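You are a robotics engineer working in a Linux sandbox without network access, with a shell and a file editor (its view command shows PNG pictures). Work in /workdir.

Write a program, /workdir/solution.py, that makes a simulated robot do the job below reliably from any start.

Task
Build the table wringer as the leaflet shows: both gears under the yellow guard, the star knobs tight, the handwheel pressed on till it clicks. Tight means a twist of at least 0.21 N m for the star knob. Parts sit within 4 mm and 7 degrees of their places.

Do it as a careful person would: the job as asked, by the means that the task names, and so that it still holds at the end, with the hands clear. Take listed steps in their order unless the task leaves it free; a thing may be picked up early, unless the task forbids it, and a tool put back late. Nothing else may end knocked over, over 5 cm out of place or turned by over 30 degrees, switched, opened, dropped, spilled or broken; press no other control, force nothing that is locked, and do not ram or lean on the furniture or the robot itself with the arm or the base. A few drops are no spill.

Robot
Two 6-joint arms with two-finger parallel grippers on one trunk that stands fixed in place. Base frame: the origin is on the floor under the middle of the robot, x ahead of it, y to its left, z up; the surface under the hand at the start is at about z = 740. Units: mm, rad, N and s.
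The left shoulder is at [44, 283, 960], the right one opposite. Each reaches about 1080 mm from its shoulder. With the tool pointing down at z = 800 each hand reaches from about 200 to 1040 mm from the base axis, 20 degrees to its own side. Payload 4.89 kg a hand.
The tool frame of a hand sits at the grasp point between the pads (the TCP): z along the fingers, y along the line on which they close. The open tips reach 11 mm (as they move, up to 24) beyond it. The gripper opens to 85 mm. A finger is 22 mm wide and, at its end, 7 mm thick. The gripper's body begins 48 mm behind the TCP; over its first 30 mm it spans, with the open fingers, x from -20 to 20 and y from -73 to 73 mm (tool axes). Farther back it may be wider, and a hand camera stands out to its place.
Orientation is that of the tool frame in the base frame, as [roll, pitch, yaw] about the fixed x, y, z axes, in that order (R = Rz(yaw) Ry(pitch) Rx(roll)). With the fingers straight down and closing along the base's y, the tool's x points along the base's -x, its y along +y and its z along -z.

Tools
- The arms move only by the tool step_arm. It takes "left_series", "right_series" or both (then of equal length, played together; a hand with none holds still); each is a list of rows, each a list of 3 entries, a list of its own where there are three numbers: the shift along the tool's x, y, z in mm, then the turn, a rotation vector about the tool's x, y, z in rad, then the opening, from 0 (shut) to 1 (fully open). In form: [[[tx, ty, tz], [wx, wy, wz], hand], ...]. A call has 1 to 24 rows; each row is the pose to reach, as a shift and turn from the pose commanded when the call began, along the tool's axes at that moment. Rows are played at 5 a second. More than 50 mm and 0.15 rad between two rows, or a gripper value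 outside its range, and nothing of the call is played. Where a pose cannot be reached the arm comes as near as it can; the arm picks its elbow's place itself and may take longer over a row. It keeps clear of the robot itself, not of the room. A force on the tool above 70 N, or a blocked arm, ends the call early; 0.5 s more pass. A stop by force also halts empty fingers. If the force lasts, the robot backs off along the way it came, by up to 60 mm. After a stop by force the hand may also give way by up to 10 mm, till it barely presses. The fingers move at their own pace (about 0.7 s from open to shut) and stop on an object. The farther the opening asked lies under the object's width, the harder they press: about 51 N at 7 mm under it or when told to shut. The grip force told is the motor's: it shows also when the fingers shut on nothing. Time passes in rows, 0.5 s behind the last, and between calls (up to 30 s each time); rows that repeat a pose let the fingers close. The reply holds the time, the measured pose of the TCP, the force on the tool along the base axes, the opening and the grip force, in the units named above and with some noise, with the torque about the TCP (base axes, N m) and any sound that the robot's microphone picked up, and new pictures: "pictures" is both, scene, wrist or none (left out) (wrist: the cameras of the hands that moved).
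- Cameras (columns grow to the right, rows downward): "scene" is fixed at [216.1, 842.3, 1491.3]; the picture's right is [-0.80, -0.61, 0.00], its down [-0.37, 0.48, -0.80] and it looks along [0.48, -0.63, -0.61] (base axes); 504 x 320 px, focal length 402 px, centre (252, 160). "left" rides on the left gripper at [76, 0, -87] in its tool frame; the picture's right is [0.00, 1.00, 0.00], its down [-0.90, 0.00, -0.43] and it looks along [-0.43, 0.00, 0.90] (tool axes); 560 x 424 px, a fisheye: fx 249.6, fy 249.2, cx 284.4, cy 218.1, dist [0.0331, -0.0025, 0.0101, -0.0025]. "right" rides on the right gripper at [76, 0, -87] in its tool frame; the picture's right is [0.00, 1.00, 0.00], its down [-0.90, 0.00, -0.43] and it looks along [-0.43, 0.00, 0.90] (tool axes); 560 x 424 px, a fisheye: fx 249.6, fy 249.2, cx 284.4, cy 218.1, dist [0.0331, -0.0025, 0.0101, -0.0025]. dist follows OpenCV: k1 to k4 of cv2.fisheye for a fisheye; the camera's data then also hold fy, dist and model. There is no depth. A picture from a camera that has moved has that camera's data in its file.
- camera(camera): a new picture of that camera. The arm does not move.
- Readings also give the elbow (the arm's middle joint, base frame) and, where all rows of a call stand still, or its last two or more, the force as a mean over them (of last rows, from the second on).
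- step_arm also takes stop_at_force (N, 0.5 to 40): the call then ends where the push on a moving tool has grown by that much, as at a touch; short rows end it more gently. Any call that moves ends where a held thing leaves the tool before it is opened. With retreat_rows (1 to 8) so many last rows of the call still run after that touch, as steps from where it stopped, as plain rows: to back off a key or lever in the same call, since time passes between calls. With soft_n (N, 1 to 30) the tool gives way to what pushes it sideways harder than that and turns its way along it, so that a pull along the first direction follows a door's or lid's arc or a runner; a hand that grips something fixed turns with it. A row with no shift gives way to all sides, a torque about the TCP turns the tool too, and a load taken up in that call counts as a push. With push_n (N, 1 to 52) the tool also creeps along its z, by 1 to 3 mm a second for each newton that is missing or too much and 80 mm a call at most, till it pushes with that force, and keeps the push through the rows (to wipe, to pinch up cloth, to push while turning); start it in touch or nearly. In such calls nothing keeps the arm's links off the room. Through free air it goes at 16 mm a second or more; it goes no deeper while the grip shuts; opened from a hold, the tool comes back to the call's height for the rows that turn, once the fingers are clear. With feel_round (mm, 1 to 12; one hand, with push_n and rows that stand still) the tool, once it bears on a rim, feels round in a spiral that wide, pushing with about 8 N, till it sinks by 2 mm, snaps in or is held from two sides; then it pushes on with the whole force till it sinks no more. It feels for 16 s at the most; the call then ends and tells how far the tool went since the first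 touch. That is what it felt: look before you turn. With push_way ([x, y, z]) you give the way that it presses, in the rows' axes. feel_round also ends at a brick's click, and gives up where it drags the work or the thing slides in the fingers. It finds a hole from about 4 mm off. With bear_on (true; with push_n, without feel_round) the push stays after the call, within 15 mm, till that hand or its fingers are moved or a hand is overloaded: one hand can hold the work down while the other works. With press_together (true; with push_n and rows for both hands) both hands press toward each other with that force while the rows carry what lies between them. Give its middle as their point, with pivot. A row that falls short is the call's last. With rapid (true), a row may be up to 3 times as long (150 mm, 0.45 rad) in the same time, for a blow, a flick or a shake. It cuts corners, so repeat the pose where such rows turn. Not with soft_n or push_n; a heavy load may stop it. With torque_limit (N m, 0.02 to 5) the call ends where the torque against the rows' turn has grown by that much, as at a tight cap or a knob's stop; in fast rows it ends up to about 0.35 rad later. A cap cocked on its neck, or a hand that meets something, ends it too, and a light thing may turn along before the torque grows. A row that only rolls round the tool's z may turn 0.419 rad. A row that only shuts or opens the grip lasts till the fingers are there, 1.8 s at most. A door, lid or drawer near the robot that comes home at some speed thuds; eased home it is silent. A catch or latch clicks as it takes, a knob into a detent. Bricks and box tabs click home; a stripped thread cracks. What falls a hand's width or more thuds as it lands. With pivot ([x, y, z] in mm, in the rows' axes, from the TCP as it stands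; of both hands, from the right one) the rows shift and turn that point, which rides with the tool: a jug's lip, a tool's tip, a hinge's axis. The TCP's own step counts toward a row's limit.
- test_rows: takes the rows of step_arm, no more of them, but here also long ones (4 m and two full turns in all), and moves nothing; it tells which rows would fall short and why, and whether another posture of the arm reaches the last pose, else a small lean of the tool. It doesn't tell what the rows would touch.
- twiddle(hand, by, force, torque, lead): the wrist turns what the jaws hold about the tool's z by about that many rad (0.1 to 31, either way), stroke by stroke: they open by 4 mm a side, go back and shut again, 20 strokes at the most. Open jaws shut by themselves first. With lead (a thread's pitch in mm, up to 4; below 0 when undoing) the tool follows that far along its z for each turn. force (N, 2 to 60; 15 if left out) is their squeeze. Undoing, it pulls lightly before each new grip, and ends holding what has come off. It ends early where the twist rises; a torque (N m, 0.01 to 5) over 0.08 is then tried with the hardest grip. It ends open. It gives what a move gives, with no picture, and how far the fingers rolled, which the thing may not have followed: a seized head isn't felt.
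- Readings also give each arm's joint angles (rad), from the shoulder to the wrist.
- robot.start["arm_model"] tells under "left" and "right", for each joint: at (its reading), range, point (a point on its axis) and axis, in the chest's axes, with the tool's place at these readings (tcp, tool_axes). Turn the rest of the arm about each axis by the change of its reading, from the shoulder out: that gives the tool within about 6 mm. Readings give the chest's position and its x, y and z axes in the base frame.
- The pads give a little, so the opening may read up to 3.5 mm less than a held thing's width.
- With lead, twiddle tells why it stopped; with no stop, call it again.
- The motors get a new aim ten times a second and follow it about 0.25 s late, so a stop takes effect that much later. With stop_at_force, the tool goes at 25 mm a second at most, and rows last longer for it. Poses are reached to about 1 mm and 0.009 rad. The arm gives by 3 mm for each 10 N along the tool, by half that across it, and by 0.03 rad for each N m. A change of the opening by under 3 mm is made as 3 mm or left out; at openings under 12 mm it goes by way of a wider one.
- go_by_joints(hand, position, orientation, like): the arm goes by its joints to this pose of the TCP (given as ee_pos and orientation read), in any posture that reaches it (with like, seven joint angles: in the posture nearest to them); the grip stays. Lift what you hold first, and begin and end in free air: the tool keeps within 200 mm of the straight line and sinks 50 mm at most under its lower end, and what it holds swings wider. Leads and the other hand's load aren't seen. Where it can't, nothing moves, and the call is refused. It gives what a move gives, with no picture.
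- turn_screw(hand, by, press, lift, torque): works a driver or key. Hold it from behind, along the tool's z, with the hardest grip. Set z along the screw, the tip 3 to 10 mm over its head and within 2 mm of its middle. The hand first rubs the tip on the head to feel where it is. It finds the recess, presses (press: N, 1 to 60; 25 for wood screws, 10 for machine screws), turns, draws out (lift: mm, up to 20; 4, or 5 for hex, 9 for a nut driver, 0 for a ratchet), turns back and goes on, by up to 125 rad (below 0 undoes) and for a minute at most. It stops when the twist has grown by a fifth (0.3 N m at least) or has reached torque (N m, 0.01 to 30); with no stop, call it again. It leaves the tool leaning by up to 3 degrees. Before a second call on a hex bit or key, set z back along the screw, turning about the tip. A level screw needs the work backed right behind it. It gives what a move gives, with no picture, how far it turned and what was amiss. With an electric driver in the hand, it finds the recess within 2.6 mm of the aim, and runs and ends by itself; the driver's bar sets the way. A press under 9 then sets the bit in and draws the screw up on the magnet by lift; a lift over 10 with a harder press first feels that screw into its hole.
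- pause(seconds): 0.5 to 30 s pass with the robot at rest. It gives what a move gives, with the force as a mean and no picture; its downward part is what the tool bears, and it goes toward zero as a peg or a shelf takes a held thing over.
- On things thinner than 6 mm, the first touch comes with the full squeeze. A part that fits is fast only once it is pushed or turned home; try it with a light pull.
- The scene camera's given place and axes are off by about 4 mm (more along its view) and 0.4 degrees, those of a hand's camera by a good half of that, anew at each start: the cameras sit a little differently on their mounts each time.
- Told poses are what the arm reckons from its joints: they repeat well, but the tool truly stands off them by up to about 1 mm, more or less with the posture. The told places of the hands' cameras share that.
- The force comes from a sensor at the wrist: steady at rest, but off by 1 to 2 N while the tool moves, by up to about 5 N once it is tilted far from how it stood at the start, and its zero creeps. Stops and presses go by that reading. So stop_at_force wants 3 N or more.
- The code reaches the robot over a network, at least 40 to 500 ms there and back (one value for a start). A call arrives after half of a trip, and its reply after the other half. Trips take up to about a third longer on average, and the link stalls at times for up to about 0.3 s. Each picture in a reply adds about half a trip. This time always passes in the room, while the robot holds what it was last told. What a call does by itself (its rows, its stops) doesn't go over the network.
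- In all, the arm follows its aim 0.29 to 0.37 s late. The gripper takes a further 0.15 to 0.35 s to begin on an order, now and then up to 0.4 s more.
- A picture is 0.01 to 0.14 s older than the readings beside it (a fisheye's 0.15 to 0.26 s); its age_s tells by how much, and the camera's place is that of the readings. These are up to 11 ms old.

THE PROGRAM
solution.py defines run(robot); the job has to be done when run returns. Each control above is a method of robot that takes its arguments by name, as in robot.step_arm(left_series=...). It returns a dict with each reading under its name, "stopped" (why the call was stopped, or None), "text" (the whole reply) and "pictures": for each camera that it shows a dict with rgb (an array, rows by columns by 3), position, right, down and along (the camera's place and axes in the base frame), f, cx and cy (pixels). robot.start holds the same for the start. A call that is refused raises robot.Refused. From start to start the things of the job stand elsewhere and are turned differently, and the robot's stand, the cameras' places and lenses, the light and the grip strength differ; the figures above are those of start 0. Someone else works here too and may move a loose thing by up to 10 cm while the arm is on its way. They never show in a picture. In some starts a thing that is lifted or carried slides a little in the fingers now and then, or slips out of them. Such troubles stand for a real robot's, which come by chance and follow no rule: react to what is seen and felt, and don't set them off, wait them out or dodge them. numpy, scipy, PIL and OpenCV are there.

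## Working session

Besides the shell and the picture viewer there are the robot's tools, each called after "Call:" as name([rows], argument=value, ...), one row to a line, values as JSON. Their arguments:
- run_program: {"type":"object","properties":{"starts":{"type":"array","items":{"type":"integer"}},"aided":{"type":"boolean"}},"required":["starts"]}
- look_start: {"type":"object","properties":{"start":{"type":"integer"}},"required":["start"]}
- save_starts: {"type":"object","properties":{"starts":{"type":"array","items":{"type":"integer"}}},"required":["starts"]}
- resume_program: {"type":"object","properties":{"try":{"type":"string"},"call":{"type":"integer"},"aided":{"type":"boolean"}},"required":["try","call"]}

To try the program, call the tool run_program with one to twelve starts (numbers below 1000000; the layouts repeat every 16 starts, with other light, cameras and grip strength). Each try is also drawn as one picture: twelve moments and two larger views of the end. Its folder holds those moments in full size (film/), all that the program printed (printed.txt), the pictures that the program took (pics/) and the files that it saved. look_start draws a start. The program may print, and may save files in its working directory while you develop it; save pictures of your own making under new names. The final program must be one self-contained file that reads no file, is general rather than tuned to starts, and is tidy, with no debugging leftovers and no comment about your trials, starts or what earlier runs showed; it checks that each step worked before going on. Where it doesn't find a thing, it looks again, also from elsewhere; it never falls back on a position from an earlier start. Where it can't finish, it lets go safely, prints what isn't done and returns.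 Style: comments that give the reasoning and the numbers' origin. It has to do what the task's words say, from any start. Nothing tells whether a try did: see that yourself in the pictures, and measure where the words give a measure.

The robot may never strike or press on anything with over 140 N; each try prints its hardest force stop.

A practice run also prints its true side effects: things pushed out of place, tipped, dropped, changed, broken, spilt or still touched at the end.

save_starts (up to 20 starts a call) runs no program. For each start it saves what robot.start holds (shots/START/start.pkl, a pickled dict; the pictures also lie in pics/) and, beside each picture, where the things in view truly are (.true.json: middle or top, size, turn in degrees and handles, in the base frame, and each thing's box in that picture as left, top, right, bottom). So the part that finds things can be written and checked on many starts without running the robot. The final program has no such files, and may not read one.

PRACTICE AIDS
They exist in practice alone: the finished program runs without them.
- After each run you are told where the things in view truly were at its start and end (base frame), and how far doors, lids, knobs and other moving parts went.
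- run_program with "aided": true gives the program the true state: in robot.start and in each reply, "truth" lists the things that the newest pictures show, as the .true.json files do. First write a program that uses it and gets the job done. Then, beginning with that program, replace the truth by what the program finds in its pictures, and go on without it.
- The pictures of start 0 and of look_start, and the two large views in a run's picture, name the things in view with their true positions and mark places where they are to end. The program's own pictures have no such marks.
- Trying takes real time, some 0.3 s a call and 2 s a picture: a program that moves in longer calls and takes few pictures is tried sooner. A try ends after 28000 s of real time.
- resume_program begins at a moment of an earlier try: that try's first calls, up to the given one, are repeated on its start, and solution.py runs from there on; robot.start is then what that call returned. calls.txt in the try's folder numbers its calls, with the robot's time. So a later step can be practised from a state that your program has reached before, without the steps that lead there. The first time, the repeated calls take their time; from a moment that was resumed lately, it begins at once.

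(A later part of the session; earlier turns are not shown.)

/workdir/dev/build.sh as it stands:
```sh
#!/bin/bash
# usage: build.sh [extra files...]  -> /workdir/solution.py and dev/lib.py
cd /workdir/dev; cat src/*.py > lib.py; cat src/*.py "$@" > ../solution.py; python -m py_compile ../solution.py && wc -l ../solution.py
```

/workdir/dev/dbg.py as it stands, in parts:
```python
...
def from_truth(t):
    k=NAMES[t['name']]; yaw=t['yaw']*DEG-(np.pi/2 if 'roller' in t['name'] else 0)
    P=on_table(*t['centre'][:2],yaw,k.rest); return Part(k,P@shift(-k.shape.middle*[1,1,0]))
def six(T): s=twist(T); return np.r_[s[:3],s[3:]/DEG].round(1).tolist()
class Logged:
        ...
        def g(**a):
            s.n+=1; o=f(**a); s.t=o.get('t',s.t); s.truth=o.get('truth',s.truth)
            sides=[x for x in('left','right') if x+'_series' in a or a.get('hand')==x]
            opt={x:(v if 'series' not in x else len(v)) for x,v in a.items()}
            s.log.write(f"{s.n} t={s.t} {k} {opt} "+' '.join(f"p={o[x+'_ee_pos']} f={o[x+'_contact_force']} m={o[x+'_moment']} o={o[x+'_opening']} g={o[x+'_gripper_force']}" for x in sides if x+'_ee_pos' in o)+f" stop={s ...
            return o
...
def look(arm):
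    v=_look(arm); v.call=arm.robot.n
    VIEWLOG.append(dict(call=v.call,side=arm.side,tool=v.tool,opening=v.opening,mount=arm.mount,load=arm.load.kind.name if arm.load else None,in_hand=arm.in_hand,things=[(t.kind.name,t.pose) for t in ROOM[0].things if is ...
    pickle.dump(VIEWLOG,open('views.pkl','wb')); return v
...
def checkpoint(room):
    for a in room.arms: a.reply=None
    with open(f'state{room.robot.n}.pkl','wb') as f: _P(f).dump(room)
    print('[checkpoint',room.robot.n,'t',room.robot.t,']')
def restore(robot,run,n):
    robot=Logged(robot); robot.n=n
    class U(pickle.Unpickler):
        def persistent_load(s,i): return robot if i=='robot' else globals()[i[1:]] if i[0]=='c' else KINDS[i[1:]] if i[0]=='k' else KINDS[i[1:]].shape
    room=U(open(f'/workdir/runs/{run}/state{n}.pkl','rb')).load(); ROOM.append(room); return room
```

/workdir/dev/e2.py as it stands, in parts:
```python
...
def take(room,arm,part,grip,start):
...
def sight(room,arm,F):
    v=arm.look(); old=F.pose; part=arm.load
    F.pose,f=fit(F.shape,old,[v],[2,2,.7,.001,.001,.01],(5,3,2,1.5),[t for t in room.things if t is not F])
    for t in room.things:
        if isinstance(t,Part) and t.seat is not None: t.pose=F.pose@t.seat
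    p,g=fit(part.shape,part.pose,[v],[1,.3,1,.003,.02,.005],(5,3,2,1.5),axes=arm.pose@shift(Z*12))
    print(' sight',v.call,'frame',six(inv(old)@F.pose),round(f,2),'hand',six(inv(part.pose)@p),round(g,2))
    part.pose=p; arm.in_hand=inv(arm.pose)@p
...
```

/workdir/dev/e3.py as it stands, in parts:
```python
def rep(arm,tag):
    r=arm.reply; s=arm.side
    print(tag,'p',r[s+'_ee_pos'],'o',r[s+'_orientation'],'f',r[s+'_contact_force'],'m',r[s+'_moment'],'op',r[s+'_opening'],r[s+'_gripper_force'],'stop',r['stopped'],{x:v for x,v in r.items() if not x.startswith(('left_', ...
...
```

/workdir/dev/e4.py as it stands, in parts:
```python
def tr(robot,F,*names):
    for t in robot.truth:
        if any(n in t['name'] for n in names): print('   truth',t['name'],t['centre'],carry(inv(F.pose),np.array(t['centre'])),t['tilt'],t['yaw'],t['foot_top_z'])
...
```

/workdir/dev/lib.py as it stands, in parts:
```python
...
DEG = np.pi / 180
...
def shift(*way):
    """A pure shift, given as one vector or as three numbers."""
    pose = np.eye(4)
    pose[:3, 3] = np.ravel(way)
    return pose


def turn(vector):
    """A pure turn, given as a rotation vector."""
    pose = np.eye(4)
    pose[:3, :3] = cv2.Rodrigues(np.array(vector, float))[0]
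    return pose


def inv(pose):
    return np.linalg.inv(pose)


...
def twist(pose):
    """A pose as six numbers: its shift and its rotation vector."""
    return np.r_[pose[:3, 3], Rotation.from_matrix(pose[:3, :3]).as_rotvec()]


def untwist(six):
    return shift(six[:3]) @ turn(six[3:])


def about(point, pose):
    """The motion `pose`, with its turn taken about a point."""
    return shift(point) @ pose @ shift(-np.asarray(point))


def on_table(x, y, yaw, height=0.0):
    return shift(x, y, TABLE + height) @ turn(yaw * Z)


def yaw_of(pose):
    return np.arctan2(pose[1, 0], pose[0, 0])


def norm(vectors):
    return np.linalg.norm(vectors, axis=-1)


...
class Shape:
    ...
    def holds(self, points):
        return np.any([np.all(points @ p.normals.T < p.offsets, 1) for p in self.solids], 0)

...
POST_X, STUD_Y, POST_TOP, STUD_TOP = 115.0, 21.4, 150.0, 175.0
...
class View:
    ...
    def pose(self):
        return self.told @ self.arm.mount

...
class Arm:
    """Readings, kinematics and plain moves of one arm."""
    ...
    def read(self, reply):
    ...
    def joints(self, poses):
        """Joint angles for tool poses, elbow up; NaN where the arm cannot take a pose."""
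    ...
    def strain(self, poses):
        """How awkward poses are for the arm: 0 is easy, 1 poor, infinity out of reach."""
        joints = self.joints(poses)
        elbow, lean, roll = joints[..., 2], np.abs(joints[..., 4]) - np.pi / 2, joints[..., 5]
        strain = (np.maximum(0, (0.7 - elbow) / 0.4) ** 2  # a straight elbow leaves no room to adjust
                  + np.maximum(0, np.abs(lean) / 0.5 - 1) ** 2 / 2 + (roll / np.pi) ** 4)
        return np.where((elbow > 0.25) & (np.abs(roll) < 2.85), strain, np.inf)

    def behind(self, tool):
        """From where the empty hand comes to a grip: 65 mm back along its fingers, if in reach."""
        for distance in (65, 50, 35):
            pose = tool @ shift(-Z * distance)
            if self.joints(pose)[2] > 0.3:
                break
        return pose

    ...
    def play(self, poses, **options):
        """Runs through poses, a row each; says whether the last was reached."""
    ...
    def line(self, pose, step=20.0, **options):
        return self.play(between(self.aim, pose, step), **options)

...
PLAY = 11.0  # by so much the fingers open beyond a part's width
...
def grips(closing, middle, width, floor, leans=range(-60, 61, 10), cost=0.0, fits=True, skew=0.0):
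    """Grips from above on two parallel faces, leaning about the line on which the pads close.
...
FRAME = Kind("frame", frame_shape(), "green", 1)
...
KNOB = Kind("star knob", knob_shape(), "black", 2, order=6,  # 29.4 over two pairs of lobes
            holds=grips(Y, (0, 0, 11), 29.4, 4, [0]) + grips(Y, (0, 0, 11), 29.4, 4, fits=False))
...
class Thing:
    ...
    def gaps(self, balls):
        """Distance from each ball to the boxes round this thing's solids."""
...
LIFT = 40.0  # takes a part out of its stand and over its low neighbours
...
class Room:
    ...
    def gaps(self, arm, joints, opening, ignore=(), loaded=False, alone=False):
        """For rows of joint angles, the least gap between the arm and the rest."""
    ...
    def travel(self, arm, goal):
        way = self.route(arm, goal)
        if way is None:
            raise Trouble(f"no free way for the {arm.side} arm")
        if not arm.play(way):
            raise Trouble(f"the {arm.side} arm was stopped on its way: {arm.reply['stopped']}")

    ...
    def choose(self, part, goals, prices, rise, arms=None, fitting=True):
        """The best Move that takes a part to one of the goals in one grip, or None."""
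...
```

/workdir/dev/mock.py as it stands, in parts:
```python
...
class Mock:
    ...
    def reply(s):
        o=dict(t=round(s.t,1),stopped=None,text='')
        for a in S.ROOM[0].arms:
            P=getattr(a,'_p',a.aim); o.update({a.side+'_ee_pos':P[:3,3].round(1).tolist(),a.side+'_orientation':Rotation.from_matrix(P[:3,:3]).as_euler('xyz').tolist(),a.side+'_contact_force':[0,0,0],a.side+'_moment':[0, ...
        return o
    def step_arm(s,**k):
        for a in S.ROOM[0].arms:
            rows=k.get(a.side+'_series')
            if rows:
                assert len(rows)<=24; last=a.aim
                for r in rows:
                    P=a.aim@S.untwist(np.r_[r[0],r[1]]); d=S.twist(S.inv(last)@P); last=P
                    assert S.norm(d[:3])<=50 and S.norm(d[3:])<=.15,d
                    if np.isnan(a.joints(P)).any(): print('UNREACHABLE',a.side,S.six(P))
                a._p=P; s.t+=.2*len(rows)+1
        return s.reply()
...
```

```bash
cd /workdir; head -112 runs/019_start13/printed.txt | cut -c1-260; cd dev; python vw.py 019_start13 | tail -1
```

```text
== relay right 0.05593513202186452
 look 399 feed board moved [-0.1, 0.5, -0.5, -0.0, 0.0, -0.1] 0.89
 grip True off [-0.35  1.65  0.31] [-0.6  -3.1  -2.27] open 58.1 45.4 f [-0.5  0.4  0.4]
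 lifted f [-0.5  0.4 -0.4] 58.1 [-0.07, -0.06, 0.0]
 set [1.6, 0.8, -0.1, 0.1, 0.0, 0.1] [-1.  0.  5.]
left [(np.float64(0.28), array([9.7])), (np.float64(0.25), array([25.5])), (np.float64(0.25), array([11.6])), (np.float64(0.25), array([11.4]))]
right [(np.float64(0.29), array([3.7])), (np.float64(0.3), array([29.3])), (np.float64(0.3), array([18.5])), (np.float64(0.3), array([12.8]))]
board [-0.1, -1.1, 0.1, -0.0, -0.0, 0.1] 0.8725582781434366
   truth feed board [673.0, 20.0, 758.0] [ -68.28 -174.6    17.66] 0 93.0 [754.0, 762.0]
   truth feed board [941.0, -384.0, 756.0] [349.45  71.46  15.66] 0 3.0 [752.0, 760.0]
near 415 854.7 None {'t': 854.7}
     left [-72.8, -238.9, -59.3, -0.2, 0.4, 0.0] [-1.56  0.68  1.9 ]
     right [-63.8, -239.1, -58.8, 0.3, 0.1, 0.3] [-0.96  0.75  0.4 ]
pressed 416 856.1 None {'t': 856.1}
     left [-66.6, -238.8, -59.2, -0.2, 0.4, 0.0] [-2.77  0.55  0.9 ]
     right [-71.2, -239.4, -58.6, 0.3, 0.1, 0.3] [0.48 1.58 0.2 ]
pressed 417 857.3 None {'t': 857.3}
     left [-65.3, -237.7, -59.5, -0.2, 0.6, 0.1] [-11.47   0.81   0.91]
     right [-71.9, -238.5, -59.2, 0.3, -0.1, 0.1] [9.76 0.78 0.3 ]
lifted 418 858.8 None {'t': 858.8}
     left [-65.1, -237.7, -19.8, -0.2, 0.7, 0.2] [-12.28   0.66   0.91]
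     right [-72.0, -238.1, -19.3, 0.3, -0.3, 0.1] [ 9.67  1.09 -0.2 ]
paused 419 862.6 None {'t': 862.6}
     left [-65.0, -237.8, -19.8, -0.2, 0.7, 0.2] [-12.39   0.56   0.81]
     right [-72.0, -238.1, -19.2, 0.3, -0.3, 0.1] [ 9.57  1.09 -0.3 ]
  sight 420 left board [-0.7, 1.9, -0.4, 1.5, -0.9, -0.3] 0.93
  sight 421 right board [0.9, 2.1, -0.9, 0.1, 0.3, 0.1] 0.94
   truth feed board [674.0, 20.0, 798.0] [ -68.21 -173.63   57.66] 0 93.0 [794.0, 802.0]
   truth feed board [941.0, -384.0, 756.0] [349.45  71.46  15.66] 0 3.0 [752.0, 760.0]
up 422 865.9 None {'t': 865.9}
     left [-65.4, -238.0, 132.0, -0.2, 0.7, 0.2] [-13.78   0.74   1.11]
     right [-72.6, -238.3, 132.1, 0.3, -0.4, 0.0] [11.36  0.9  -1.  ]
  goto 133 [array([ 66.1 , 239.38,   0.33]), array([ 71.75, 239.08,   1.28])]
over 423 869.3 None {'t': 869.3}
     left [2.5, 1.0, 135.0, -0.2, 0.2, 0.1] [-7.49  0.3   1.3 ]
     right [-3.3, 0.9, 133.2, 0.1, -0.4, 0.3] [ 5.04  0.53 -0.2 ]
  goto 32 [array([  -1.8 ,   -0.76, -102.91]), array([   2.44,   -1.36, -100.79])]
hover 424 871.3 None {'t': 871.3}
     left [3.2, 1.4, 31.9, -0.2, 0.4, 0.2] [-13.69   0.63   1.01]
     right [-4.0, 0.3, 31.8, 0.1, -0.6, 0.1] [11.36  0.89  0.2 ]
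  sight 425 left board [-0.4, 0.3, -0.4, 0.2, -0.2, -0.0] 0.83
      frame [-0.1, 0.4, 0.0, 0.0, 0.0, 0.2] 0.6
  sight 426 right board [0.3, 0.7, 0.1, 1.1, -0.2, -0.1] 0.81
      frame [-0.2, 1.3, -1.0, 0.0, 0.0, 0.0] 0.63
   truth feed board [916.0, -35.0, 850.0] [ -0.35  65.04 109.82] 1 93.0 [844.0, 855.0]
  goto 16 [array([ -2.39,  -3.16, -15.63]), array([  2.57,  -1.99, -16.8 ])]
low 427 873.6 None {'t': 873.6}
     left [3.3, -2.6, 16.0, -0.2, 0.4, 0.2] [-13.58   0.72   1.61]
     right [-4.1, -2.5, 14.3, 0.0, -0.6, 0.1] [10.56  0.84  0.5 ]
  sight 428 left board [0.0, 0.0, 0.0, 0.0, -0.0, 0.0] 0.13
      frame [-0.1, 0.3, 0.2, 0.1, 0.0, 0.2] 0.64
  sight 429 right board [0.1, 0.2, -0.1, 0.3, 0.1, -0.1] 0.82
      frame [-0.1, 1.0, -1.0, 0.0, 0.0, 0.0] 0.65
   truth feed board [912.0, -35.0, 833.0] [-0.57 61.06 92.82] 1 93.0 [828.0, 837.0]
  goto 14 [array([-2.51,  0.78, -1.54]), array([ 2.64,  0.32, -1.26])]
low2 430 875.9 None {'t': 875.9}
     left [4.0, -1.3, 14.5, -0.2, 0.4, 0.2] [-13.68   0.73   1.21]
     right [-3.2, -2.0, 13.0, 0.0, -0.6, 0.1] [10.64  0.53  0.5 ]
[checkpoint 430 t 875.9 ]
  goto 7 [array([-3.18, -0.48, -7.04]), array([ 1.72, -0.12, -6.96])]
entered 431 877.5 None {'t': 877.5}
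     left [3.1, -0.7, 8.9, 0.1, 0.3, 0.3] [-11.29   4.21   2.71]
     right [-4.0, -0.8, 7.4, 0.1, -0.5, 0.0] [11.3  3.4  1.9]
   truth feed board [914.0, -35.0, 826.0] [-0.46 63.07 85.82] 1 93.0 [821.0, 831.0]
  sight 432 left board [0.0, -0.0, 0.0, -0.0, 0.0, 0.0] 0.0
      frame [-0.2, 0.5, 0.3, 0.1, 0.0, 0.2] 0.56
  sight 433 right board [-0.0, -0.0, 0.1, 0.4, -0.1, 0.0] 0.84
      frame [-0.1, 1.0, -1.0, 0.0, -0.0, 0.0] 0.62
   truth feed board [914.0, -35.0, 826.0] [-0.46 63.07 85.82] 1 93.0 [821.0, 831.0]
seated 434 880.1 None {'t': 880.1}
     left [3.3, -0.8, 2.6, 0.1, 0.3, 0.3] [-12.78   4.49   2.81]
     right [-4.0, -1.0, 1.1, 0.2, -0.6, -0.0] [11.09  3.21  0.3 ]
off 435 881.6 None {'t': 881.6}
     left [-17.2, -3.3, 11.8, -0.2, 0.0, 0.1] [-1.08  0.46  1.4 ]
     right [14.6, -2.9, 11.5, 0.0, -0.1, 0.4] [-1.68  0.39 -0.4 ]
   truth feed board [914.0, -35.0, 818.0] [-0.47 63.07 77.82] 0 93.0 [814.0, 822.0]
[checkpoint 439 t 889.0 ]
== relay right 0.031581794859032675
 look 441 feed board moved [0.4, 0.9, -0.5, 0.0, 0.0, -0.1] 0.85
 grip False off [-1.32  6.44 -4.01] [ 0.59 -3.08 -6.53] open 51.3 2.2 f [-2.4 -2.   9.5]
 lifted f [-0.3  0.  -0.3] 50.8 [0.01, -0.04, 0.0]
 set [5.2, 2.6, 1.5, 0.1, -0.4, 0.4] [-0.8  0.6  0.6]
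left [(np.float64(0.16), array([11.8])), (np.float64(0.16), array([26.7])), (np.float64(0.16), array([15.6])), (np.float64(0.16), array([9.8]))]
right [(np.float64(0.16), array([5.1])), (np.float64(0.15), array([28.2])), (np.float64(0.15), array([15.6])), (np.float64(0.15), array([9.8]))]
board [-2.1, 1.0, -0.2, 0.0, -0.0, -0.6] 0.24164045423938418
   truth feed board [914.0, -35.0, 818.0] [-0.47 63.07 77.82] 0 93.0 [814.0, 822.0]
   truth feed board [941.0, -379.0, 756.0] [344.45  71.72  15.66] 0 3.0 [752.0, 760.0]
near 457 925.1 None {'t': 925.1}
     left [-69.0, -111.6, -58.7, -0.2, -0.2, -0.8] [-1.07  0.56  1.7 ]
     right [-70.9, -112.9, -55.8, -0.1, 0.7, -0.0] [-0.34  1.12  0.2 ]
pressed 458 926.4 None {'t': 926.4}
     left [-63.1, -111.5, -58.6, -0.2, -0.2, -0.8] [-1.58  0.38  1.2 ]
     right [-77.5, -112.9, -55.3, -0.1, 0.7, -0.0] [-0.14  1.11  0.  ]
pressed 459 927.7 None {'t': 927.7}
     left [-56.5, -111.6, -58.7, -0.2, -0.2, -0.8] [-1.87  0.6   1.3 ]
     right [-84.3, -113.0, -54.9, -0.0, 0.7, -0.0] [ 0.04  0.8  -0.1 ]
lifted 460 929.1 None {'t': 929.1}
     left [-49.0, -111.9, -18.4, -0.3, -0.2, -0.7] [-1.76  0.69  1.2 ]
     right [-92.3, -112.6, -15.5, -0.1, 0.7, -0.0] [-1.07  0.56 -0.4 ]
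paused 461 932.9 None {'t': 932.9}
     left [-49.0, -112.0, -18.2, -0.2, -0.3, -0.8] [-1.58  0.48  1.3 ]
     right [-92.2, -112.6, -15.5, -0.1, 0.7, -0.0] [-0.79  0.14 -0.2 ]
  sight 462 left board [0.1, -0.7, -0.3, -3.1, -0.3, -0.9] 0.39
  sight 463 right board [-0.1, -0.7, 0.0, -0.6, 0.7, -0.1] 0.24
   truth feed board [914.0, -35.0, 818.0] [-0.47 63.07 77.82] 0 93.0 [814.0, 822.0]
   truth feed board [941.0, -379.0, 756.0] [344.45  71.72  15.66] 0 3.0 [752.0, 760.0]
up 464 935.4 None {'t': 935.4}
     left [-36.2, -112.2, 34.1, -0.2, -0.2, -0.8] [-1.37  0.57  1.  ]
     right [-104.5, -112.6, 36.8, -0.1, 0.7, -0.0] [-0.35  0.92  0.  ]
  goto 32 [array([ 36.08, 113.85,  -1.64]), array([104.56, 115.35,  -3.8 ])]
hover 465 937.6 None {'t': 937.6}
     left [43.5, 1.2, 32.6, -0.2, -0.2, -0.8] [-1.26  0.77  1.5 ]
[399, 413, 414, 420, 421, 425, 426, 428, 429, 432, 433, 436, 437, 441, 455, 456, 462, 463, 466, 467, 469, 470, 473, 474, 477, 478]
```

View /workdir/runs/019_start13/film.png

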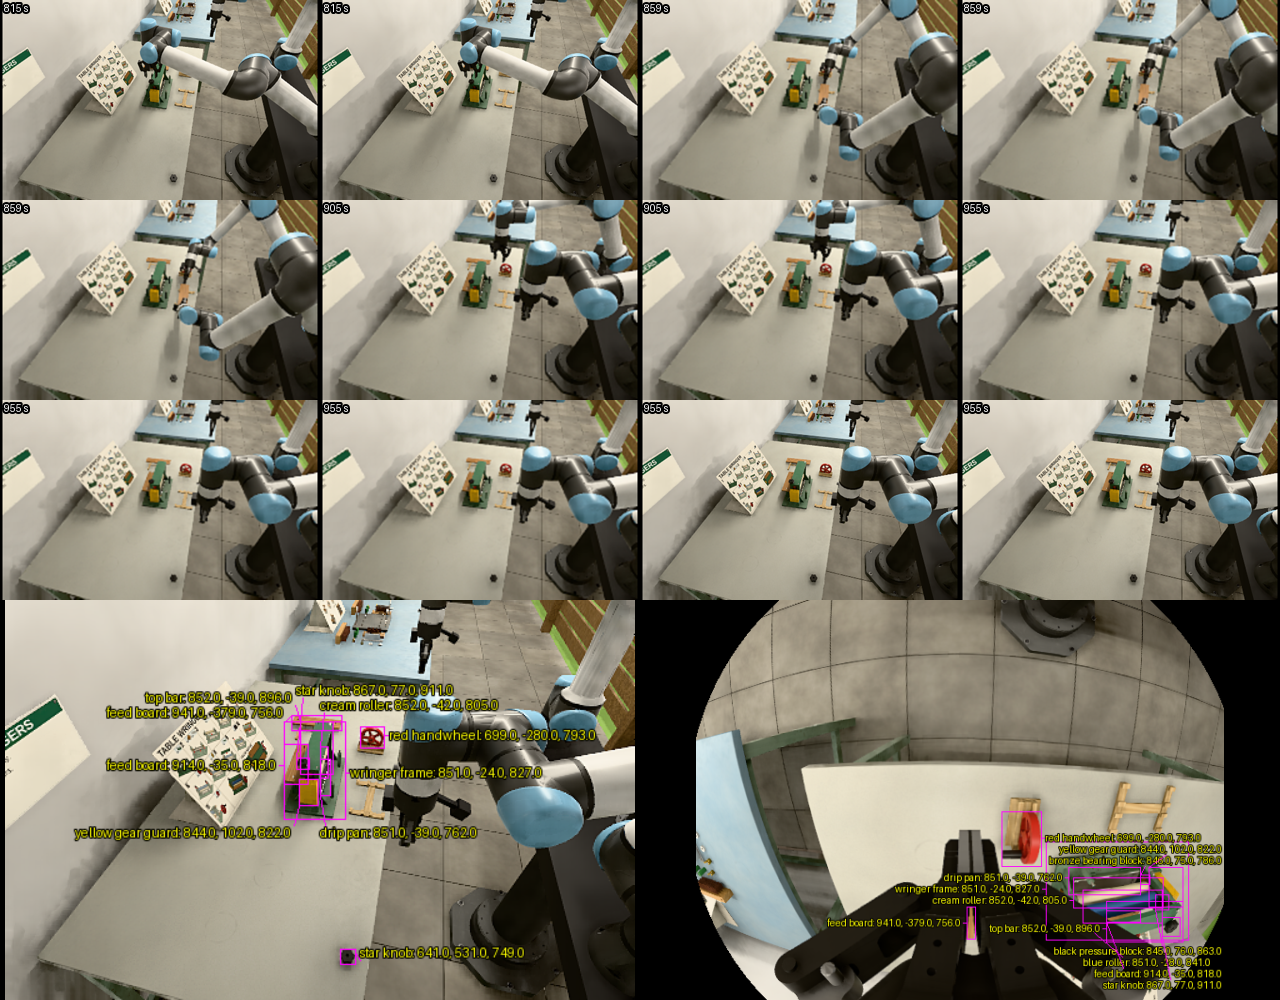

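```bash
cd /workdir/dev; cat > e9.py <<'E'
_after=Arm.after
def after(arm,reply,poses):
    d=_after(arm,reply,poses); o=twist(inv(arm.aim)@arm.pose); arm.robot.log.write(f'     off {arm.side} {o[:3].round(1)} {(o[3:]*1000).round()} n={len(poses)} last={norm(poses[-1][:3,3]-poses[max(-2,-len(poses))][:3,3]):.0f}\n'); return d
Arm.after=after
def run(robot):
    room=restore(robot,'014_start13',396); robot=room.robot; room.table_edge=587
    get=lambda k:[p for p in room.things if getattr(p,'kind',0) is k and p.seat is None]; F=get(FRAME)[0]
    part=get(KNOB)[0]; seat=shift(115,-STUD_Y,162)
    spot=on_table(660,110,0)
    cost,arm,grip,start,goal=room.choose(part,np.array([spot@turn(Z*a*30*DEG) for a in range(12)]),np.zeros(12),LIFT,fitting=False)
    take(room,arm,part,grip,start); T=goal@inv(arm.in_hand); room.travel(arm,shift(Z*LIFT)@T); arm.line(shift(Z*8)@T)
    arm.line(shift(-Z*2)@T,5,stop_at_force=5); arm.load=None; arm.grip(grip.width+PLAY); part.pose=goal; arm.line(arm.behind(arm.aim))
    arm=room.right; hold=KNOB.holds; KNOB.holds=[g for g in grips(Y,(0,0,11),29.4,4,[30]) if g.pose[0,0]<0]
    grip=KNOB.holds[0]; print(six(grip.pose))
    c=[(a,(F.pose@seat@turn(Z*a*DEG)@grip.pose)[0,2]) for a in range(0,360,5)]; mid=max(c,key=lambda x:x[1])[0]
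    rel=seat@turn(Z*(mid+60)*DEG)
    cost,arm,grip,start,goal=room.choose(part,(F.pose@rel)[None],np.zeros(1),30,[arm])
    print([arm.strain(F.pose@rel@turn(-Z*a*DEG)@grip.pose) for a in(0,60,120)],[room.gaps(arm,arm.joints((F.pose@rel@turn(-Z*a*DEG)@grip.pose)[None]),42,[part],alone=True) for a in(0,60,120)])
    take(room,arm,part,grip,start)
    at=lambda h: F.pose@shift(Z*h)@rel@inv(arm.in_hand)
    E=lambda:(shift(-seat[:3,3])@inv(F.pose)@part.pose)[:3,3]
    room.travel(arm,at(30)); sight(room,arm,F); arm.line(at(17)); print(E())
    arm.line(at(3),3,stop_at_force=5); print(' touch',E()); rep(arm,'touch')
    if E()[2]>9: arm.play([arm.aim]*2,push_n=8,feel_round=3); arm.aim=arm.pose; print(' feel',E()); rep(arm,'feel')
    checkpoint(room); tr(robot,F,'knob')
    h=E()[2]; c=part.pose[:3,3].copy(); T0=arm.aim; total=0; arm.load=None
    def spun(a): return shift(-Z*min(6.4,total/(2*np.pi)))@about(c,turn(-Z*a))@T0
    def tq():
        return round(arm.reply['right_moment'][2]+np.cross((arm.pose[:3,3]-c)/1000,arm.force)[2],3)
    for i in range(30):
        fast=total<27; n=6 if fast else 14
        t0=robot.t
        arm.asked=22; ok=arm.play([spun(0)]+[spun(120*DEG*(k+1)/n) for k in range(n)]+[spun(120*DEG)]*fast,torque_limit=.3,**({'rapid':True} if fast else {}))
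        a=(yaw_of(T0)-yaw_of(arm.pose))%(2*np.pi); total+=a
        print(i,robot.n,ok,round(a/DEG),round(total,1),'f',arm.force,'tq',tq(),arm.opening,arm.squeeze,arm.reply['stopped'],arm.reply.get('heard'),round(robot.t-t0,1))
        if not ok: break
        arm.asked=42; arm.play([arm.aim]+[spun(120*DEG*(5-k)/6) for k in range(6)],rapid=True)
        print('     back',round((yaw_of(T0)-yaw_of(arm.pose))/DEG,1),arm.force,tq(),round(robot.t-t0,1))
        if i in(0,1,5,12): arm.look(); tr(robot,F,'knob')
    arm.look(); tr(robot,F,'knob'); checkpoint(room)
    for k in range(14):
        arm.line(about(c,turn(-Z*.03))@arm.aim); print('more',k,round(((yaw_of(T0)-yaw_of(arm.pose))%(2*np.pi))/DEG,1),arm.force,tq(),arm.opening,arm.reply.get('heard'))
    arm.look(); tr(robot,F,'knob')
    arm.grip(42); arm.line(arm.behind(arm.aim)); arm.look(); tr(robot,F,'knob','frame')
E
./build.sh dbg.py e2.py e3.py e4.py e5.py e9.py && sed -i 's/assert S.norm(d\[:3\])<=50 and S.norm(d\[3:\])<=.15,d/m=3 if k.get("rapid") else 1; assert S.norm(d[:3])<=50*m and S.norm(d[3:])<=.15*m,d/' mock.py; python mock.py 13 2>&1 | cut -c1-250 | head -24
```

```text
1167 ../solution.py
 look 398 star knob moved [0.0, 0.0, 0.0, 0.0, 0.0, 0.0] 0.0
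 grip True off [ 0.   -0.04 -0.05] [ 0.  0. -0.] open 21.4 0 f [0 0 0]
 lifted f [0 0 0] 21.4 [0, 0, 0]
[11.1, 0.0, 30.2, -0.0, -150.0, -0.0]
[array(0.25), array(inf), array(0.1)] [array([14.52]), array([10.56]), array([10.56])]
 look 410 star knob moved [0.0, 0.0, 0.0, 0.0, 0.0, -0.0] 0.0
 grip True off [-0.02 -0.05  0.02] [-0. -0.  0.] open 21.4 0 f [0 0 0]
 lifted f [0 0 0] 21.4 [0, 0, 0]
 sight 416 frame [0.0, -0.0, 0.0, 0.0, 0.0, 0.0] 0.0 hand [0.0, -0.0, 0.0, -0.0, 0.0, -0.0] 0.0
[ 0.02 -0.04 16.98]
 touch [ 0.02 -0.03  2.98]
touch p [830.0, -164.2, 935.5] o [-3.1411393496053295, -0.5227368895724811, 1.0131071410758237] f [0, 0, 0] m [0, 0, 0] op 21.4 0 stop None {'t': 39.2}
[checkpoint 418 t 39.2 ]
0 419 True 120 2.1 f [0 0 0] tq 0.0 22.0 0 None None 2.6
     back -0.0 [0 0 0] 0.0 5.0
Traceback (most recent call last):
  File "/workdir/dev/mock.py", line 28, in <module>
    import os; os.makedirs('/tmp/m',exist_ok=True); os.chdir('/tmp/m'); S.run(Mock(int(sys.argv[1])))
                                                                        ~~~~~^^^^^^^^^^^^^^^^^^^^^^^^
  File "/workdir/solution.py", line 1156, in run
    arm.asked=22; ok=arm.play([spun(0)]+[spun(120*DEG*(k+1)/n) for k in range(n)]+[spun(120*DEG)]*fast,torque_limit=.3,**({'rapid':True} if fast else {}))
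                                                                                  ~~~~~~~~~~~~~~~^~~~~
TypeError: can't multiply sequence by non-int of type 'numpy.bool'
```

```bash
cd /workdir/dev; sed -i 's/if g.pose\[0,0\]<0\]/if g.pose[0,0]>0]/; s/fast=total<27/fast=bool(total<27)/' e9.py; ./build.sh dbg.py e2.py e3.py e4.py e5.py e9.py; python mock.py 13 2>&1 | cut -c1-250 | sed -n '5p;/UNR/p;$p'
```

```text
1167 ../solution.py
[array(0.01), array(0.), array(0.04)] [array([14.52]), array([10.56]), array([10.56])]
more 13 24.1 [0 0 0] 0.0 42.0 None
```

Call:
resume_program(try="014_start13", call=396, aided=true)

```text
start 13: the program ran to its end; ended at 1105 s after 105 calls; force stops 0; side effects: none; picture: runs/020_start13/film.png
truly, at the start (base frame, mm): wringer frame middle [851.0, -24.0, 827.0], turned -87.0 degrees; drip pan middle [938.0, 333.0, 748.0], turned -14.0 degrees; bronze bearing block middle [829.0, 245.0, 750.0], turned 141.0 degrees; black pressure block middle [784.0, -543.0, 754.0], turned -157.0 degrees; red spring middle [687.0, 231.0, 750.0], turned -79.0 degrees; bronze bearing block middle [1015.0, -16.0, 750.0], turned -122.0 degrees; black pressure block middle [723.0, -444.0, 754.0], turned 1.0 degrees; red spring middle [619.0, 224.0, 750.0], turned -4.0 degrees; cream roller middle [695.0, -7.0, 766.0], turned -1.0 degrees; blue roller middle [632.0, 7.0, 766.0], turned -1.0 degrees; feed board middle [937.0, -295.0, 756.0], turned 3.0 degrees; feed board middle [941.0, -385.0, 756.0], turned 3.0 degrees; yellow gear guard middle [972.0, 160.0, 784.0], turned -6.0 degrees; top bar middle [828.0, 489.0, 746.0], turned -161.0 degrees; star knob middle [769.0, 209.0, 749.0], turned 135.0 degrees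; star knob middle [641.0, 531.0, 749.0], turned 71.0 degrees
truly, at the end (base frame, mm): wringer frame middle [851.0, -24.0, 827.0], turned -87.0 degrees; drip pan middle [851.0, -39.0, 762.0], turned -87.0 degrees; bronze bearing block middle [846.0, 75.0, 786.0], turned 93.0 degrees; black pressure block middle [845.0, 76.0, 863.0], turned -87.0 degrees; bronze bearing block middle [858.0, -153.0, 786.0], turned -87.0 degrees; black pressure block middle [859.0, -153.0, 865.0], turned 93.0 degrees; red spring middle [859.0, -153.0, 880.0], turned -40.0 degrees; cream roller middle [852.0, -42.0, 805.0], turned 1.0 degrees; blue roller middle [851.0, -28.0, 841.0], turned 0.0 degrees; feed board middle [937.0, -295.0, 756.0], turned 3.0 degrees; feed board middle [941.0, -385.0, 756.0], turned 3.0 degrees; yellow gear guard middle [844.0, 102.0, 822.0], turned -87.0 degrees; top bar middle [852.0, -39.0, 896.0], turned 93.0 degrees; star knob middle [867.0, 77.0, 911.0], turned 143.0 degrees; star knob middle [701.0, 199.0, 749.0], turned 33.0 degrees; red handwheel middle [699.0, -280.0, 793.0], turned 179.0 degrees
 22.4 0.1 None None 5.6
     back -0.6 [-0.4  0.5  0.4] -0.067 8.4
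20 463 True 120 43.9 f [-1.3 -0.6  0. ] tq 0.19 22.4 0.1 None None 5.9
     back -0.3 [-0.5  0.7 -0.3] -0.078 8.5
21 465 True 120 46.0 f [-1.1 -0.1  1.3] tq 0.125 22.4 0.1 None None 5.1
     back -0.4 [-0.7  0.4  0.5] -0.089 7.7
22 467 True 120 48.1 f [-1.7  0.2  1.1] tq 0.171 22.4 0.0 None None 5.5
     back -0.2 [-0.8  0.3  0.3] -0.089 8.3
23 469 True 120 50.2 f [-2.1  0.   1.1] tq 0.217 22.4 0.2 None None 4.7
     back -0.3 [0.2 0.5 0.7] -0.02 7.5
24 471 True 120 52.3 f [-1.1 -0.4  0.5] tq 0.157 22.4 0.1 None None 6.4
     back -0.3 [-0.3  0.7  0.6] -0.066 9.1
25 473 True 120 54.4 f [-1.4  0.2  0.9] tq 0.167 22.4 0.0 None None 5.4
     back -0.6 [-0.4  1.   0.9] -0.098 8.1
26 475 True 120 56.4 f [-1.7 -0.6  1.2] tq 0.216 22.4 0.1 None None 5.4
     back -0.7 [-0.3  0.4  0.6] -0.065 8.3
27 477 True 120 58.5 f [-1.4 -0.1  0.3] tq 0.179 22.4 0.1 None None 5.0
     back -0.3 [-0.8  0.3  0.4] -0.099 8.2
28 479 True 120 60.6 f [-1.4 -0.1  0.1] tq 0.159 22.4 0.1 None None 5.4
     back -0.3 [-1.   0.7  0.9] -0.123 8.1
29 481 True 120 62.7 f [-2.8 -0.4  0.8] tq 0.28 22.4 0.1 None None 5.9
     back -0.4 [-0.7  0.2  0.2] -0.087 8.7
   truth star knob [867.0, 77.0, 911.0] [-115.38   21.54  171.39] 0 143.0 [902.0, 921.0]
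   truth star knob [701.0, 199.0, 749.0] [-246.3  -137.45    9.32] 0 33.0 [740.0, 759.0]
[checkpoint 483 t 1086.3 ]
more 0 1.4 [-1.   0.5  0.5] -0.121 42.4 None
more 1 2.9 [-0.4  0.3  0.2] -0.065 42.4 None
more 2 4.7 [0.1 0.6 0.3] -0.042 42.4 None
more 3 6.3 [-0.1  0.5  0.8] -0.053 42.4 None
more 4 8.5 [-0.2 -0.3  0.2] -0.01 42.4 None
more 5 10.0 [-0.5 -0.1  0.7] -0.034 42.4 None
more 6 11.6 [-0.3  0.3  0.7] -0.044 42.4 None
more 7 13.4 [-0.7  0.1  0.2] -0.055 42.4 None
more 8 15.0 [ 0.1 -0.4  0.3] 0.033 42.4 None
more 9 16.9 [ 0.1 -0.5  0.8] 0.034 42.4 None
more 10 18.4 [-0.9  0.   0.6] -0.056 42.4 None
more 11 20.2 [-0.4  0.1  0.8] -0.023 42.4 None
more 12 21.9 [-0.9  0.2  0.9] -0.047 42.4 None
more 13 23.9 [-1.2 -0.4  0.9] -0.024 42.4 None
   truth star knob [867.0, 77.0, 911.0] [-115.38   21.54  171.39] 0 143.0 [902.0, 921.0]
   truth star knob [701.0, 199.0, 749.0] [-246.3  -137.45    9.32] 0 33.0 [740.0, 759.0]
   truth wringer frame [851.0, -24.0, 827.0] [-15.44   0.16  87.32] 0 -87.0 [740.0, 915.0]
   truth star knob [867.0, 77.0, 911.0] [-115.38   21.54  171.39] 0 143.0 [902.0, 921.0]
   truth star knob [701.0, 199.0, 749.0] [-246.3  -137.45    9.32] 0 33.0 [740.0, 759.0]
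```

```bash
cd /workdir; sed -n 1,30p runs/020_start13/printed.txt | cut -c1-200; grep -B1 "off " runs/020_start13/trace.txt | grep -v "^--" | cut -c1-100 | head -64
```

```text
 look 398 star knob moved [-0.3, 0.2, 0.0, -0.0, -0.0, 0.2] 0.9
 grip True off [-0.39  1.03 -1.73] [-1.62  3.94  0.08] open 31.6 40.8 f [ 0.  -0.6  1.7]
 lifted f [-0.2 -0.3  0.4] 31.6 [0.01, -0.09, -0.04]
[11.1, 0.0, 30.2, 173.9, 0.0, -46.6]
[array(0.01), array(0.), array(0.04)] [array([14.52]), array([10.56]), array([10.56])]
 look 410 star knob moved [0.0, -0.0, -0.0, -0.0, 0.0, -0.0] 0.0
 grip True off [ 2.19  1.16 -0.08] [-0.92 -5.4  -4.31] open 21.6 0.1 f [0.  0.5 0.6]
 lifted f [-0.1  0.   0.7] 21.6 [-0.07, 0.03, 0.0]
 sight 416 frame [0.6, 0.6, -0.5, -0.0, -0.0, 0.1] 0.6 hand [0.0, 0.0, -0.0, -0.0, -0.1, -0.0] 0.11
[-1.09 -1.1  16.78]
 touch [-1.14 -0.92  3.36]
touch p [828.8, -165.3, 934.4] o [-3.14, 0.527, -2.122] f [0.1, 0.6, 1.1] m [-0.18, 0.05, -0.03] op 21.6 0.1 stop None {'t': 858.8}
[checkpoint 418 t 858.8 ]
   truth star knob [867.0, 77.0, 911.0] [-115.38   21.54  171.39] 0 142.0 [902.0, 921.0]
   truth star knob [701.0, 199.0, 749.0] [-246.3  -137.45    9.32] 0 33.0 [740.0, 759.0]
0 419 True 120 2.1 f [-1.1  0.4  0.7] tq 0.14 21.6 0.1 None None 3.7
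     back -0.3 [0.2 0.5 0.3] -0.031 6.5
   truth star knob [867.0, 77.0, 911.0] [-115.38   21.54  171.39] 0 142.0 [902.0, 921.0]
   truth star knob [701.0, 199.0, 749.0] [-246.3  -137.45    9.32] 0 33.0 [740.0, 759.0]
1 422 True 120 4.2 f [-0.9  0.3  0.5] tq 0.129 22.4 0.1 None None 4.3
     back -0.2 [0.2 1.2 0.5] -0.066 7.2
   truth star knob [867.0, 77.0, 911.0] [-115.38   21.54  171.39] 0 142.0 [902.0, 921.0]
   truth star knob [701.0, 199.0, 749.0] [-246.3  -137.45    9.32] 0 33.0 [740.0, 759.0]
2 425 True 120 6.3 f [-1.1 -0.5 -0.1] tq 0.168 22.4 0.0 None None 4.0
     back -0.0 [0.2 0.8 0.4] -0.053 6.8
3 427 True 120 8.4 f [-1.   0.2  1. ] tq 0.131 22.4 0.1 None None 4.2
     back -0.5 [-1.   0.3  0.4] -0.103 7.0
4 429 True 120 10.5 f [-1.2 -0.2  0.6] tq 0.167 22.4 0.1 None None 3.9
     back -0.3 [0.4 0.2 0. ] -0.017 6.9
5 431 True 120 12.5 f [-1.4  0.2  0.5] tq 0.156 22.4 0.1 None None 3.5
397 t=820.4 step_arm {'left_series': 14} p=[672.1, 536.7, 832.6] f=[0.1, -0.6, 0.7] m=[0.04, -0.07, 
     off left [-1.8 -0.3 -2. ] [-3.  4.  5.] n=14 last=37
399 t=823.1 step_arm {'left_series': 3} p=[657.9, 534.4, 795.2] f=[0.0, -0.4, 1.4] m=[0.02, -0.09, -
     off left [-1.4  0.1 -2. ] [-2.  4.  0.] n=3 last=13
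400 t=825.0 step_arm {'left_series': 2, 'stop_at_force': 10} p=[648.3, 533.4, 771.8] f=[0.0, -0.5, 1
     off left [-0.4  1.  -1.7] [-2.  4.  0.] n=2 last=13
401 t=826.6 step_arm {'left_series': 1} p=[648.6, 533.4, 770.9] f=[0.0, -0.6, 1.7] m=[0.07, -0.1, -0
     off left [-1.  1. -1.] [-1.  4. -1.] n=1 last=0
402 t=827.9 step_arm {'left_series': 2} p=[648.6, 533.5, 811.8] f=[-0.2, -0.3, 0.4] m=[0.01, -0.09, 
     off left [-0.7  1.1 -1.8] [-1.  2. -1.] n=2 last=20
403 t=832.0 step_arm {'left_series': 16} p=[667.6, 106.2, 810.8] f=[-0.4, -0.6, 0.5] m=[0.02, -0.14,
     off left [-0.2  0.5 -0. ] [2. 1. 5.] n=16 last=10
404 t=833.3 step_arm {'left_series': 2} p=[667.7, 106.4, 779.1] f=[-0.5, -1.2, 1.3] m=[0.07, -0.2, -
     off left [-0.1  0.7 -0.3] [-1. -2.  5.] n=2 last=16
405 t=835.1 step_arm {'left_series': 3, 'stop_at_force': 5} p=[667.5, 106.6, 770.9] f=[-0.3, -1.4, 1
     off left [ 0.1  0.8 -0.1] [-1. -2.  5.] n=3 last=3
406 t=836.6 step_arm {'left_series': 1} p=[667.5, 106.6, 770.9] f=[-0.3, -1.1, 1.0] m=[0.08, -0.15, 
     off left [ 0.1  0.8 -0.1] [-1. -2.  5.] n=1 last=0
407 t=838.3 step_arm {'left_series': 4} p=[686.7, 95.6, 831.8] f=[-0.6, -0.8, 0.5] m=[0.06, -0.14, -
     off left [0.4 0.9 0.1] [-1. -2.  5.] n=4 last=16
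408 t=841.1 step_arm {'left_series': 10} p=[560.8, 380.9, 1040.3] f=[1.1, -0.6, 0.4] m=[0.06, 0.08, 
     off left [-0.8  0.9 -0.3] [-1.  4.  4.] n=10 last=14
409 t=845.1 step_arm {'right_series': 14} p=[619.9, 88.7, 825.6] f=[-0.4, 0.3, 1.1] m=[-0.12, 0.01, 
     off right [ 2.   1.6 -0.1] [-1. -3. -4.] n=14 last=9
411 t=846.8 step_arm {'right_series': 2} p=[637.4, 98.6, 791.5] f=[-0.8, -0.2, 1.1] m=[-0.05, -0.05,
     off right [ 1.6  1.4 -0.5] [-1. -3. -4.] n=2 last=20
412 t=848.7 step_arm {'right_series': 2, 'stop_at_force': 10} p=[648.1, 104.5, 769.2] f=[-0.1, 0.7, 
     off right [ 2.2  1.2 -0.1] [-1. -5. -4.] n=2 last=13
413 t=850.1 step_arm {'right_series': 1} p=[648.1, 104.5, 769.2] f=[0.0, 0.5, 0.6] m=[-0.13, 0.03, -
     off right [ 2.2  1.2 -0.1] [-1. -5. -4.] n=1 last=0
414 t=851.4 step_arm {'right_series': 2} p=[648.0, 104.3, 810.0] f=[-0.1, 0.0, 0.7] m=[-0.07, 0.03, 
     off right [ 2.   1.  -0.9] [-1. -3. -4.] n=2 last=20
415 t=855.4 step_arm {'right_series': 15} p=[828.4, -164.3, 961.9] f=[-0.4, 0.3, 1.4] m=[-0.16, 0.0,
     off right [-1.   1.3  0.1] [-1. -1. -6.] n=15 last=27
417 t=856.9 step_arm {'right_series': 1} p=[828.6, -165.4, 947.8] f=[-0.2, -0.3, 0.4] m=[-0.02, -0.0
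     off right [-0.1  1.5  0.3] [-1.  0. -5.] n=1 last=0
418 t=858.8 step_arm {'right_series': 5, 'stop_at_force': 5} p=[828.8, -165.3, 934.4] f=[0.1, 0.6, 1
     off right [-0.6  1.4 -0.1] [-1.  2. -5.] n=5 last=3
419 t=862.5 step_arm {'right_series': 8, 'torque_limit': 0.3, 'rapid': True} p=[826.8, -141.6, 933.8
     off right [ 1.8 -0.4 -0.8] [-3. -2. -3.] n=8 last=0
420 t=865.3 step_arm {'right_series': 7, 'rapid': True} p=[829.1, -164.9, 933.2] f=[0.2, 0.5, 0.3] m
     off right [-0.6  1.4  0.9] [-3. -2. -5.] n=7 last=5
422 t=869.6 step_arm {'right_series': 8, 'torque_limit': 0.3, 'rapid': True} p=[826.8, -141.6, 933.2
     off right [ 1.9 -0.4 -0.6] [-3. -3. -5.] n=8 last=0
423 t=872.5 step_arm {'right_series': 7, 'rapid': True} p=[829.1, -165.2, 933.3] f=[0.2, 1.2, 0.5] m
     off right [-0.6  1.2  0.4] [-5. -2. -3.] n=7 last=5
425 t=876.5 step_arm {'right_series': 8, 'torque_limit': 0.3, 'rapid': True} p=[827.7, -141.6, 933.2
     off right [ 1.4  0.4 -0.6] [-7. -3. -3.] n=8 last=0
426 t=879.3 step_arm {'right_series': 7, 'rapid': True} p=[829.2, -165.0, 933.1] f=[0.2, 0.8, 0.4] m
     off right [-0.9  1.2  0.4] [ 1. -4. -0.] n=7 last=5
427 t=883.5 step_arm {'right_series': 8, 'torque_limit': 0.3, 'rapid': True} p=[827.2, -142.0, 933.1
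     off right [ 1.1 -0.3 -0.8] [-5. -1.  0.] n=8 last=0
428 t=886.3 step_arm {'right_series': 7, 'rapid': True} p=[829.6, -165.2, 932.3] f=[-1.0, 0.3, 0.4] 
     off right [-0.7  0.8  0.8] [ 3. -2. -7.] n=7 last=5
429 t=890.2 step_arm {'right_series': 8, 'torque_limit': 0.3, 'rapid': True} p=[828.0, -141.4, 932.1
     off right [ 1.6  0.7 -0.3] [-3. -2. -2.] n=8 last=0
430 t=893.2 step_arm {'right_series': 7, 'rapid': True} p=[830.0, -165.5, 931.9] f=[0.4, 0.2, 0.0] m
     off right [-0.6  0.3  0.9] [-4. -1. -5.] n=7 last=5
431 t=896.7 step_arm {'right_series': 8, 'torque_limit': 0.3, 'rapid': True} p=[827.4, -142.0, 931.7
     off right [ 1.4 -0.1 -0.1] [-5. -2. -6.] n=8 last=0
432 t=899.5 step_arm {'right_series': 7, 'rapid': True} p=[829.7, -165.1, 931.3] f=[-0.5, 1.1, -0.2]
     off right [-0.6  0.7  1.2] [-3. -2. -6.] n=7 last=5
434 t=903.1 step_arm {'right_series': 8, 'torque_limit': 0.3, 'rapid': True} p=[827.7, -141.5, 931.0
     off right [1.9 0.4 0.1] [-4. -3. -4.] n=8 last=0
```

```bash
cd /workdir/dev; python - <<'E'
s=open('e9.py').read()
s=s.replace("n={len(poses)} last={norm(poses[-1][:3,3]-poses[max(-2,-len(poses))][:3,3]):.0f}\\n'); return d","n={len(poses)}\\n')\n    if d and norm(arm.force)<3: arm.aim=arm.aim@untwist(.7*o)\n    return d")
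s=s.replace("""    take(room,arm,part,grip,start)
    at=""","""    take(room,arm,part,grip,start)
    if arm.squeeze<10:
        arm.load=None; part.pose=[from_truth(t).pose for t in robot.truth if 'knob' in t['name'] and t['centre'][2]<800][0]
        cost,arm,grip,start,goal=room.choose(part,(F.pose@rel)[None],np.zeros(1),30,[arm]); take(room,arm,part,grip,start)
    at=""")
s=s.replace("torque_limit=.3,","torque_limit=.45,").replace("range(30)","range(24)").replace("for k in range(14):","for k in range(12):")
open('e9.py','w').write(s)
E
head -5 e9.py; ./build.sh dbg.py e2.py e3.py e4.py e5.py e9.py
```

```text
_after=Arm.after
def after(arm,reply,poses):
    d=_after(arm,reply,poses); o=twist(inv(arm.aim)@arm.pose); arm.robot.log.write(f'     off {arm.side} {o[:3].round(1)} {(o[3:]*1000).round()} n={len(poses)}\n')
    if d and norm(arm.force)<3: arm.aim=arm.aim@untwist(.7*o)
    return d
1172 ../solution.py
```

Call:
resume_program(try="014_start13", call=396, aided=true)

```text
start 13: the program ran to its end; ended at 910 s after 55 calls; force stops 0; side effects: none; picture: runs/021_start13/film.png
truly, at the start (base frame, mm): wringer frame middle [851.0, -24.0, 827.0], turned -87.0 degrees; drip pan middle [938.0, 333.0, 748.0], turned -14.0 degrees; bronze bearing block middle [829.0, 245.0, 750.0], turned 141.0 degrees; black pressure block middle [784.0, -543.0, 754.0], turned -157.0 degrees; red spring middle [687.0, 231.0, 750.0], turned -79.0 degrees; bronze bearing block middle [1015.0, -16.0, 750.0], turned -122.0 degrees; black pressure block middle [723.0, -444.0, 754.0], turned 1.0 degrees; red spring middle [619.0, 224.0, 750.0], turned -4.0 degrees; cream roller middle [695.0, -7.0, 766.0], turned -1.0 degrees; blue roller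 middle [632.0, 7.0, 766.0], turned -1.0 degrees; feed board middle [937.0, -295.0, 756.0], turned 3.0 degrees; feed board middle [941.0, -385.0, 756.0], turned 3.0 degrees; yellow gear guard middle [972.0, 160.0, 784.0], turned -6.0 degrees; top bar middle [828.0, 489.0, 746.0], turned -161.0 degrees; star knob middle [769.0, 209.0, 749.0], turned 135.0 degrees; star knob middle [641.0, 531.0, 749.0], turned 71.0 degrees
truly, at the end (base frame, mm): wringer frame middle [851.0, -24.0, 827.0], turned -87.0 degrees; drip pan middle [851.0, -39.0, 762.0], turned -87.0 degrees; cream roller middle [852.0, -42.0, 805.0], turned 1.0 degrees; feed board middle [938.0, -309.0, 756.0], turned 13.0 degrees; feed board middle [942.0, -388.0, 756.0], turned 7.0 degrees; yellow gear guard middle [844.0, 102.0, 822.0], turned -87.0 degrees; top bar middle [852.0, -39.0, 896.0], turned 93.0 degrees; star knob middle [867.0, 77.0, 911.0], turned 142.0 degrees; star knob middle [870.0, -198.0, 749.0], turned -7.0 degrees; red handwheel middle [699.0, -280.0, 793.0], turned 179.0 degrees; roller rest middle [664.0, -5.0, 747.0], turned -90.0 degrees; wheel stand middle [697.0, -267.0, 752.0], turned -91.0 degrees; board rest middle [939.0, -340.0, 746.0], turned -87.0 degrees; wringer leaflet middle [1164.0, 31.0, 873.0], turned -93.0 degrees
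, -0.03, -0.03] op 31.6 41.7 stop stopped in row 2 (right hand): it sank and bears again, or is held from two sides; the commanded pose is now the measured one {'t': 872.7, 'the right tool went since the first touch': [9.3, 7.5, -5.7]}
[checkpoint 425 t 872.7 ]
   truth star knob [867.0, 77.0, 911.0] [-114.99   21.57  171.2 ] 0 142.0 [902.0, 921.0]
   truth star knob [848.0, -145.0, 919.0] [105.67  -9.39 179.06] 3 58.0 [908.0, 929.0]
0 426 True 120 2.1 f [ 0.1 -1.9  2.1] tq 0.2 31.6 42.1 None None 2.5
     back 0.0 [-0.4  0.3  0.1] -0.055 5.1
   truth star knob [867.0, 77.0, 911.0] [-114.99   21.57  171.2 ] 0 142.0 [902.0, 921.0]
   truth star knob [848.0, -146.0, 914.0] [106.66  -9.44 174.05] 24 -66.0 [897.0, 932.0]
1 429 True 120 4.2 f [ 0.  -3.9 13.5] tq 0.238 28.9 37.1 None None 3.3
     back 0.1 [-0.1  0.4  0.1] -0.043 6.8
   truth star knob [867.0, 77.0, 911.0] [-114.99   21.57  171.2 ] 0 142.0 [902.0, 921.0]
   truth star knob [852.0, -148.0, 914.0] [108.88  -5.56 174.06] 22 -166.0 [898.0, 931.0]
2 432 True 120 6.3 f [ 2.  -7.3  6.5] tq 0.274 30.8 46.3 None None 2.8
     back 0.1 [-0.3  0.3  0.3] -0.075 6.0
3 434 False 120 8.4 f [-0.8 -0.4  0.4] tq 0.14 19.7 0.1 stopped in row 8 (right hand): the held thing left the tool; the commanded pose is now the measured one thud 2.6
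   truth star knob [867.0, 77.0, 911.0] [-114.99   21.57  171.2 ] 0 142.0 [902.0, 921.0]
   truth star knob [870.0, -198.0, 750.0] [159.69   9.86  10.04] 0 -7.0 [740.0, 759.0]
[checkpoint 435 t 893.2 ]
more 0 121.3 [-0.9  0.2  0. ] 0.128 22.4 None
more 1 123.2 [-1.4  0.4  0.2] 0.172 22.4 None
more 2 124.9 [-1.2  0.3  0.4] 0.141 22.4 None
more 3 126.6 [-0.8  0.   0. ] 0.128 22.4 None
more 4 128.4 [-0.9  0.2 -0.1] 0.139 22.4 None
more 5 130.1 [-1.2 -0.1  0.3] 0.173 22.4 None
more 6 131.8 [-0.8  0.3  0.3] 0.127 22.4 None
more 7 133.5 [-0.9  0.3  0.1] 0.128 22.4 None
more 8 135.3 [-0.8  0.3  0.1] 0.138 22.4 None
more 9 137.0 [-0.5  0.3  0.4] 0.104 22.4 None
more 10 138.6 [-0.7  0.5  0.2] 0.116 22.4 None
more 11 140.6 [-0.9  0.4  0.7] 0.119 22.4 None
   truth star knob [867.0, 77.0, 911.0] [-114.99   21.57  171.2 ] 0 142.0 [902.0, 921.0]
   truth star knob [870.0, -198.0, 749.0] [159.69   9.86   9.04] 0 -7.0 [740.0, 759.0]
   truth wringer frame [851.0, -24.0, 827.0] [-15.04   0.22  87.13] 0 -87.0 [740.0, 915.0]
   truth star knob [867.0, 77.0, 911.0] [-114.99   21.57  171.2 ] 0 142.0 [902.0, 921.0]
   truth star knob [870.0, -198.0, 749.0] [159.69   9.86   9.04] 0 -7.0 [740.0, 759.0]
```

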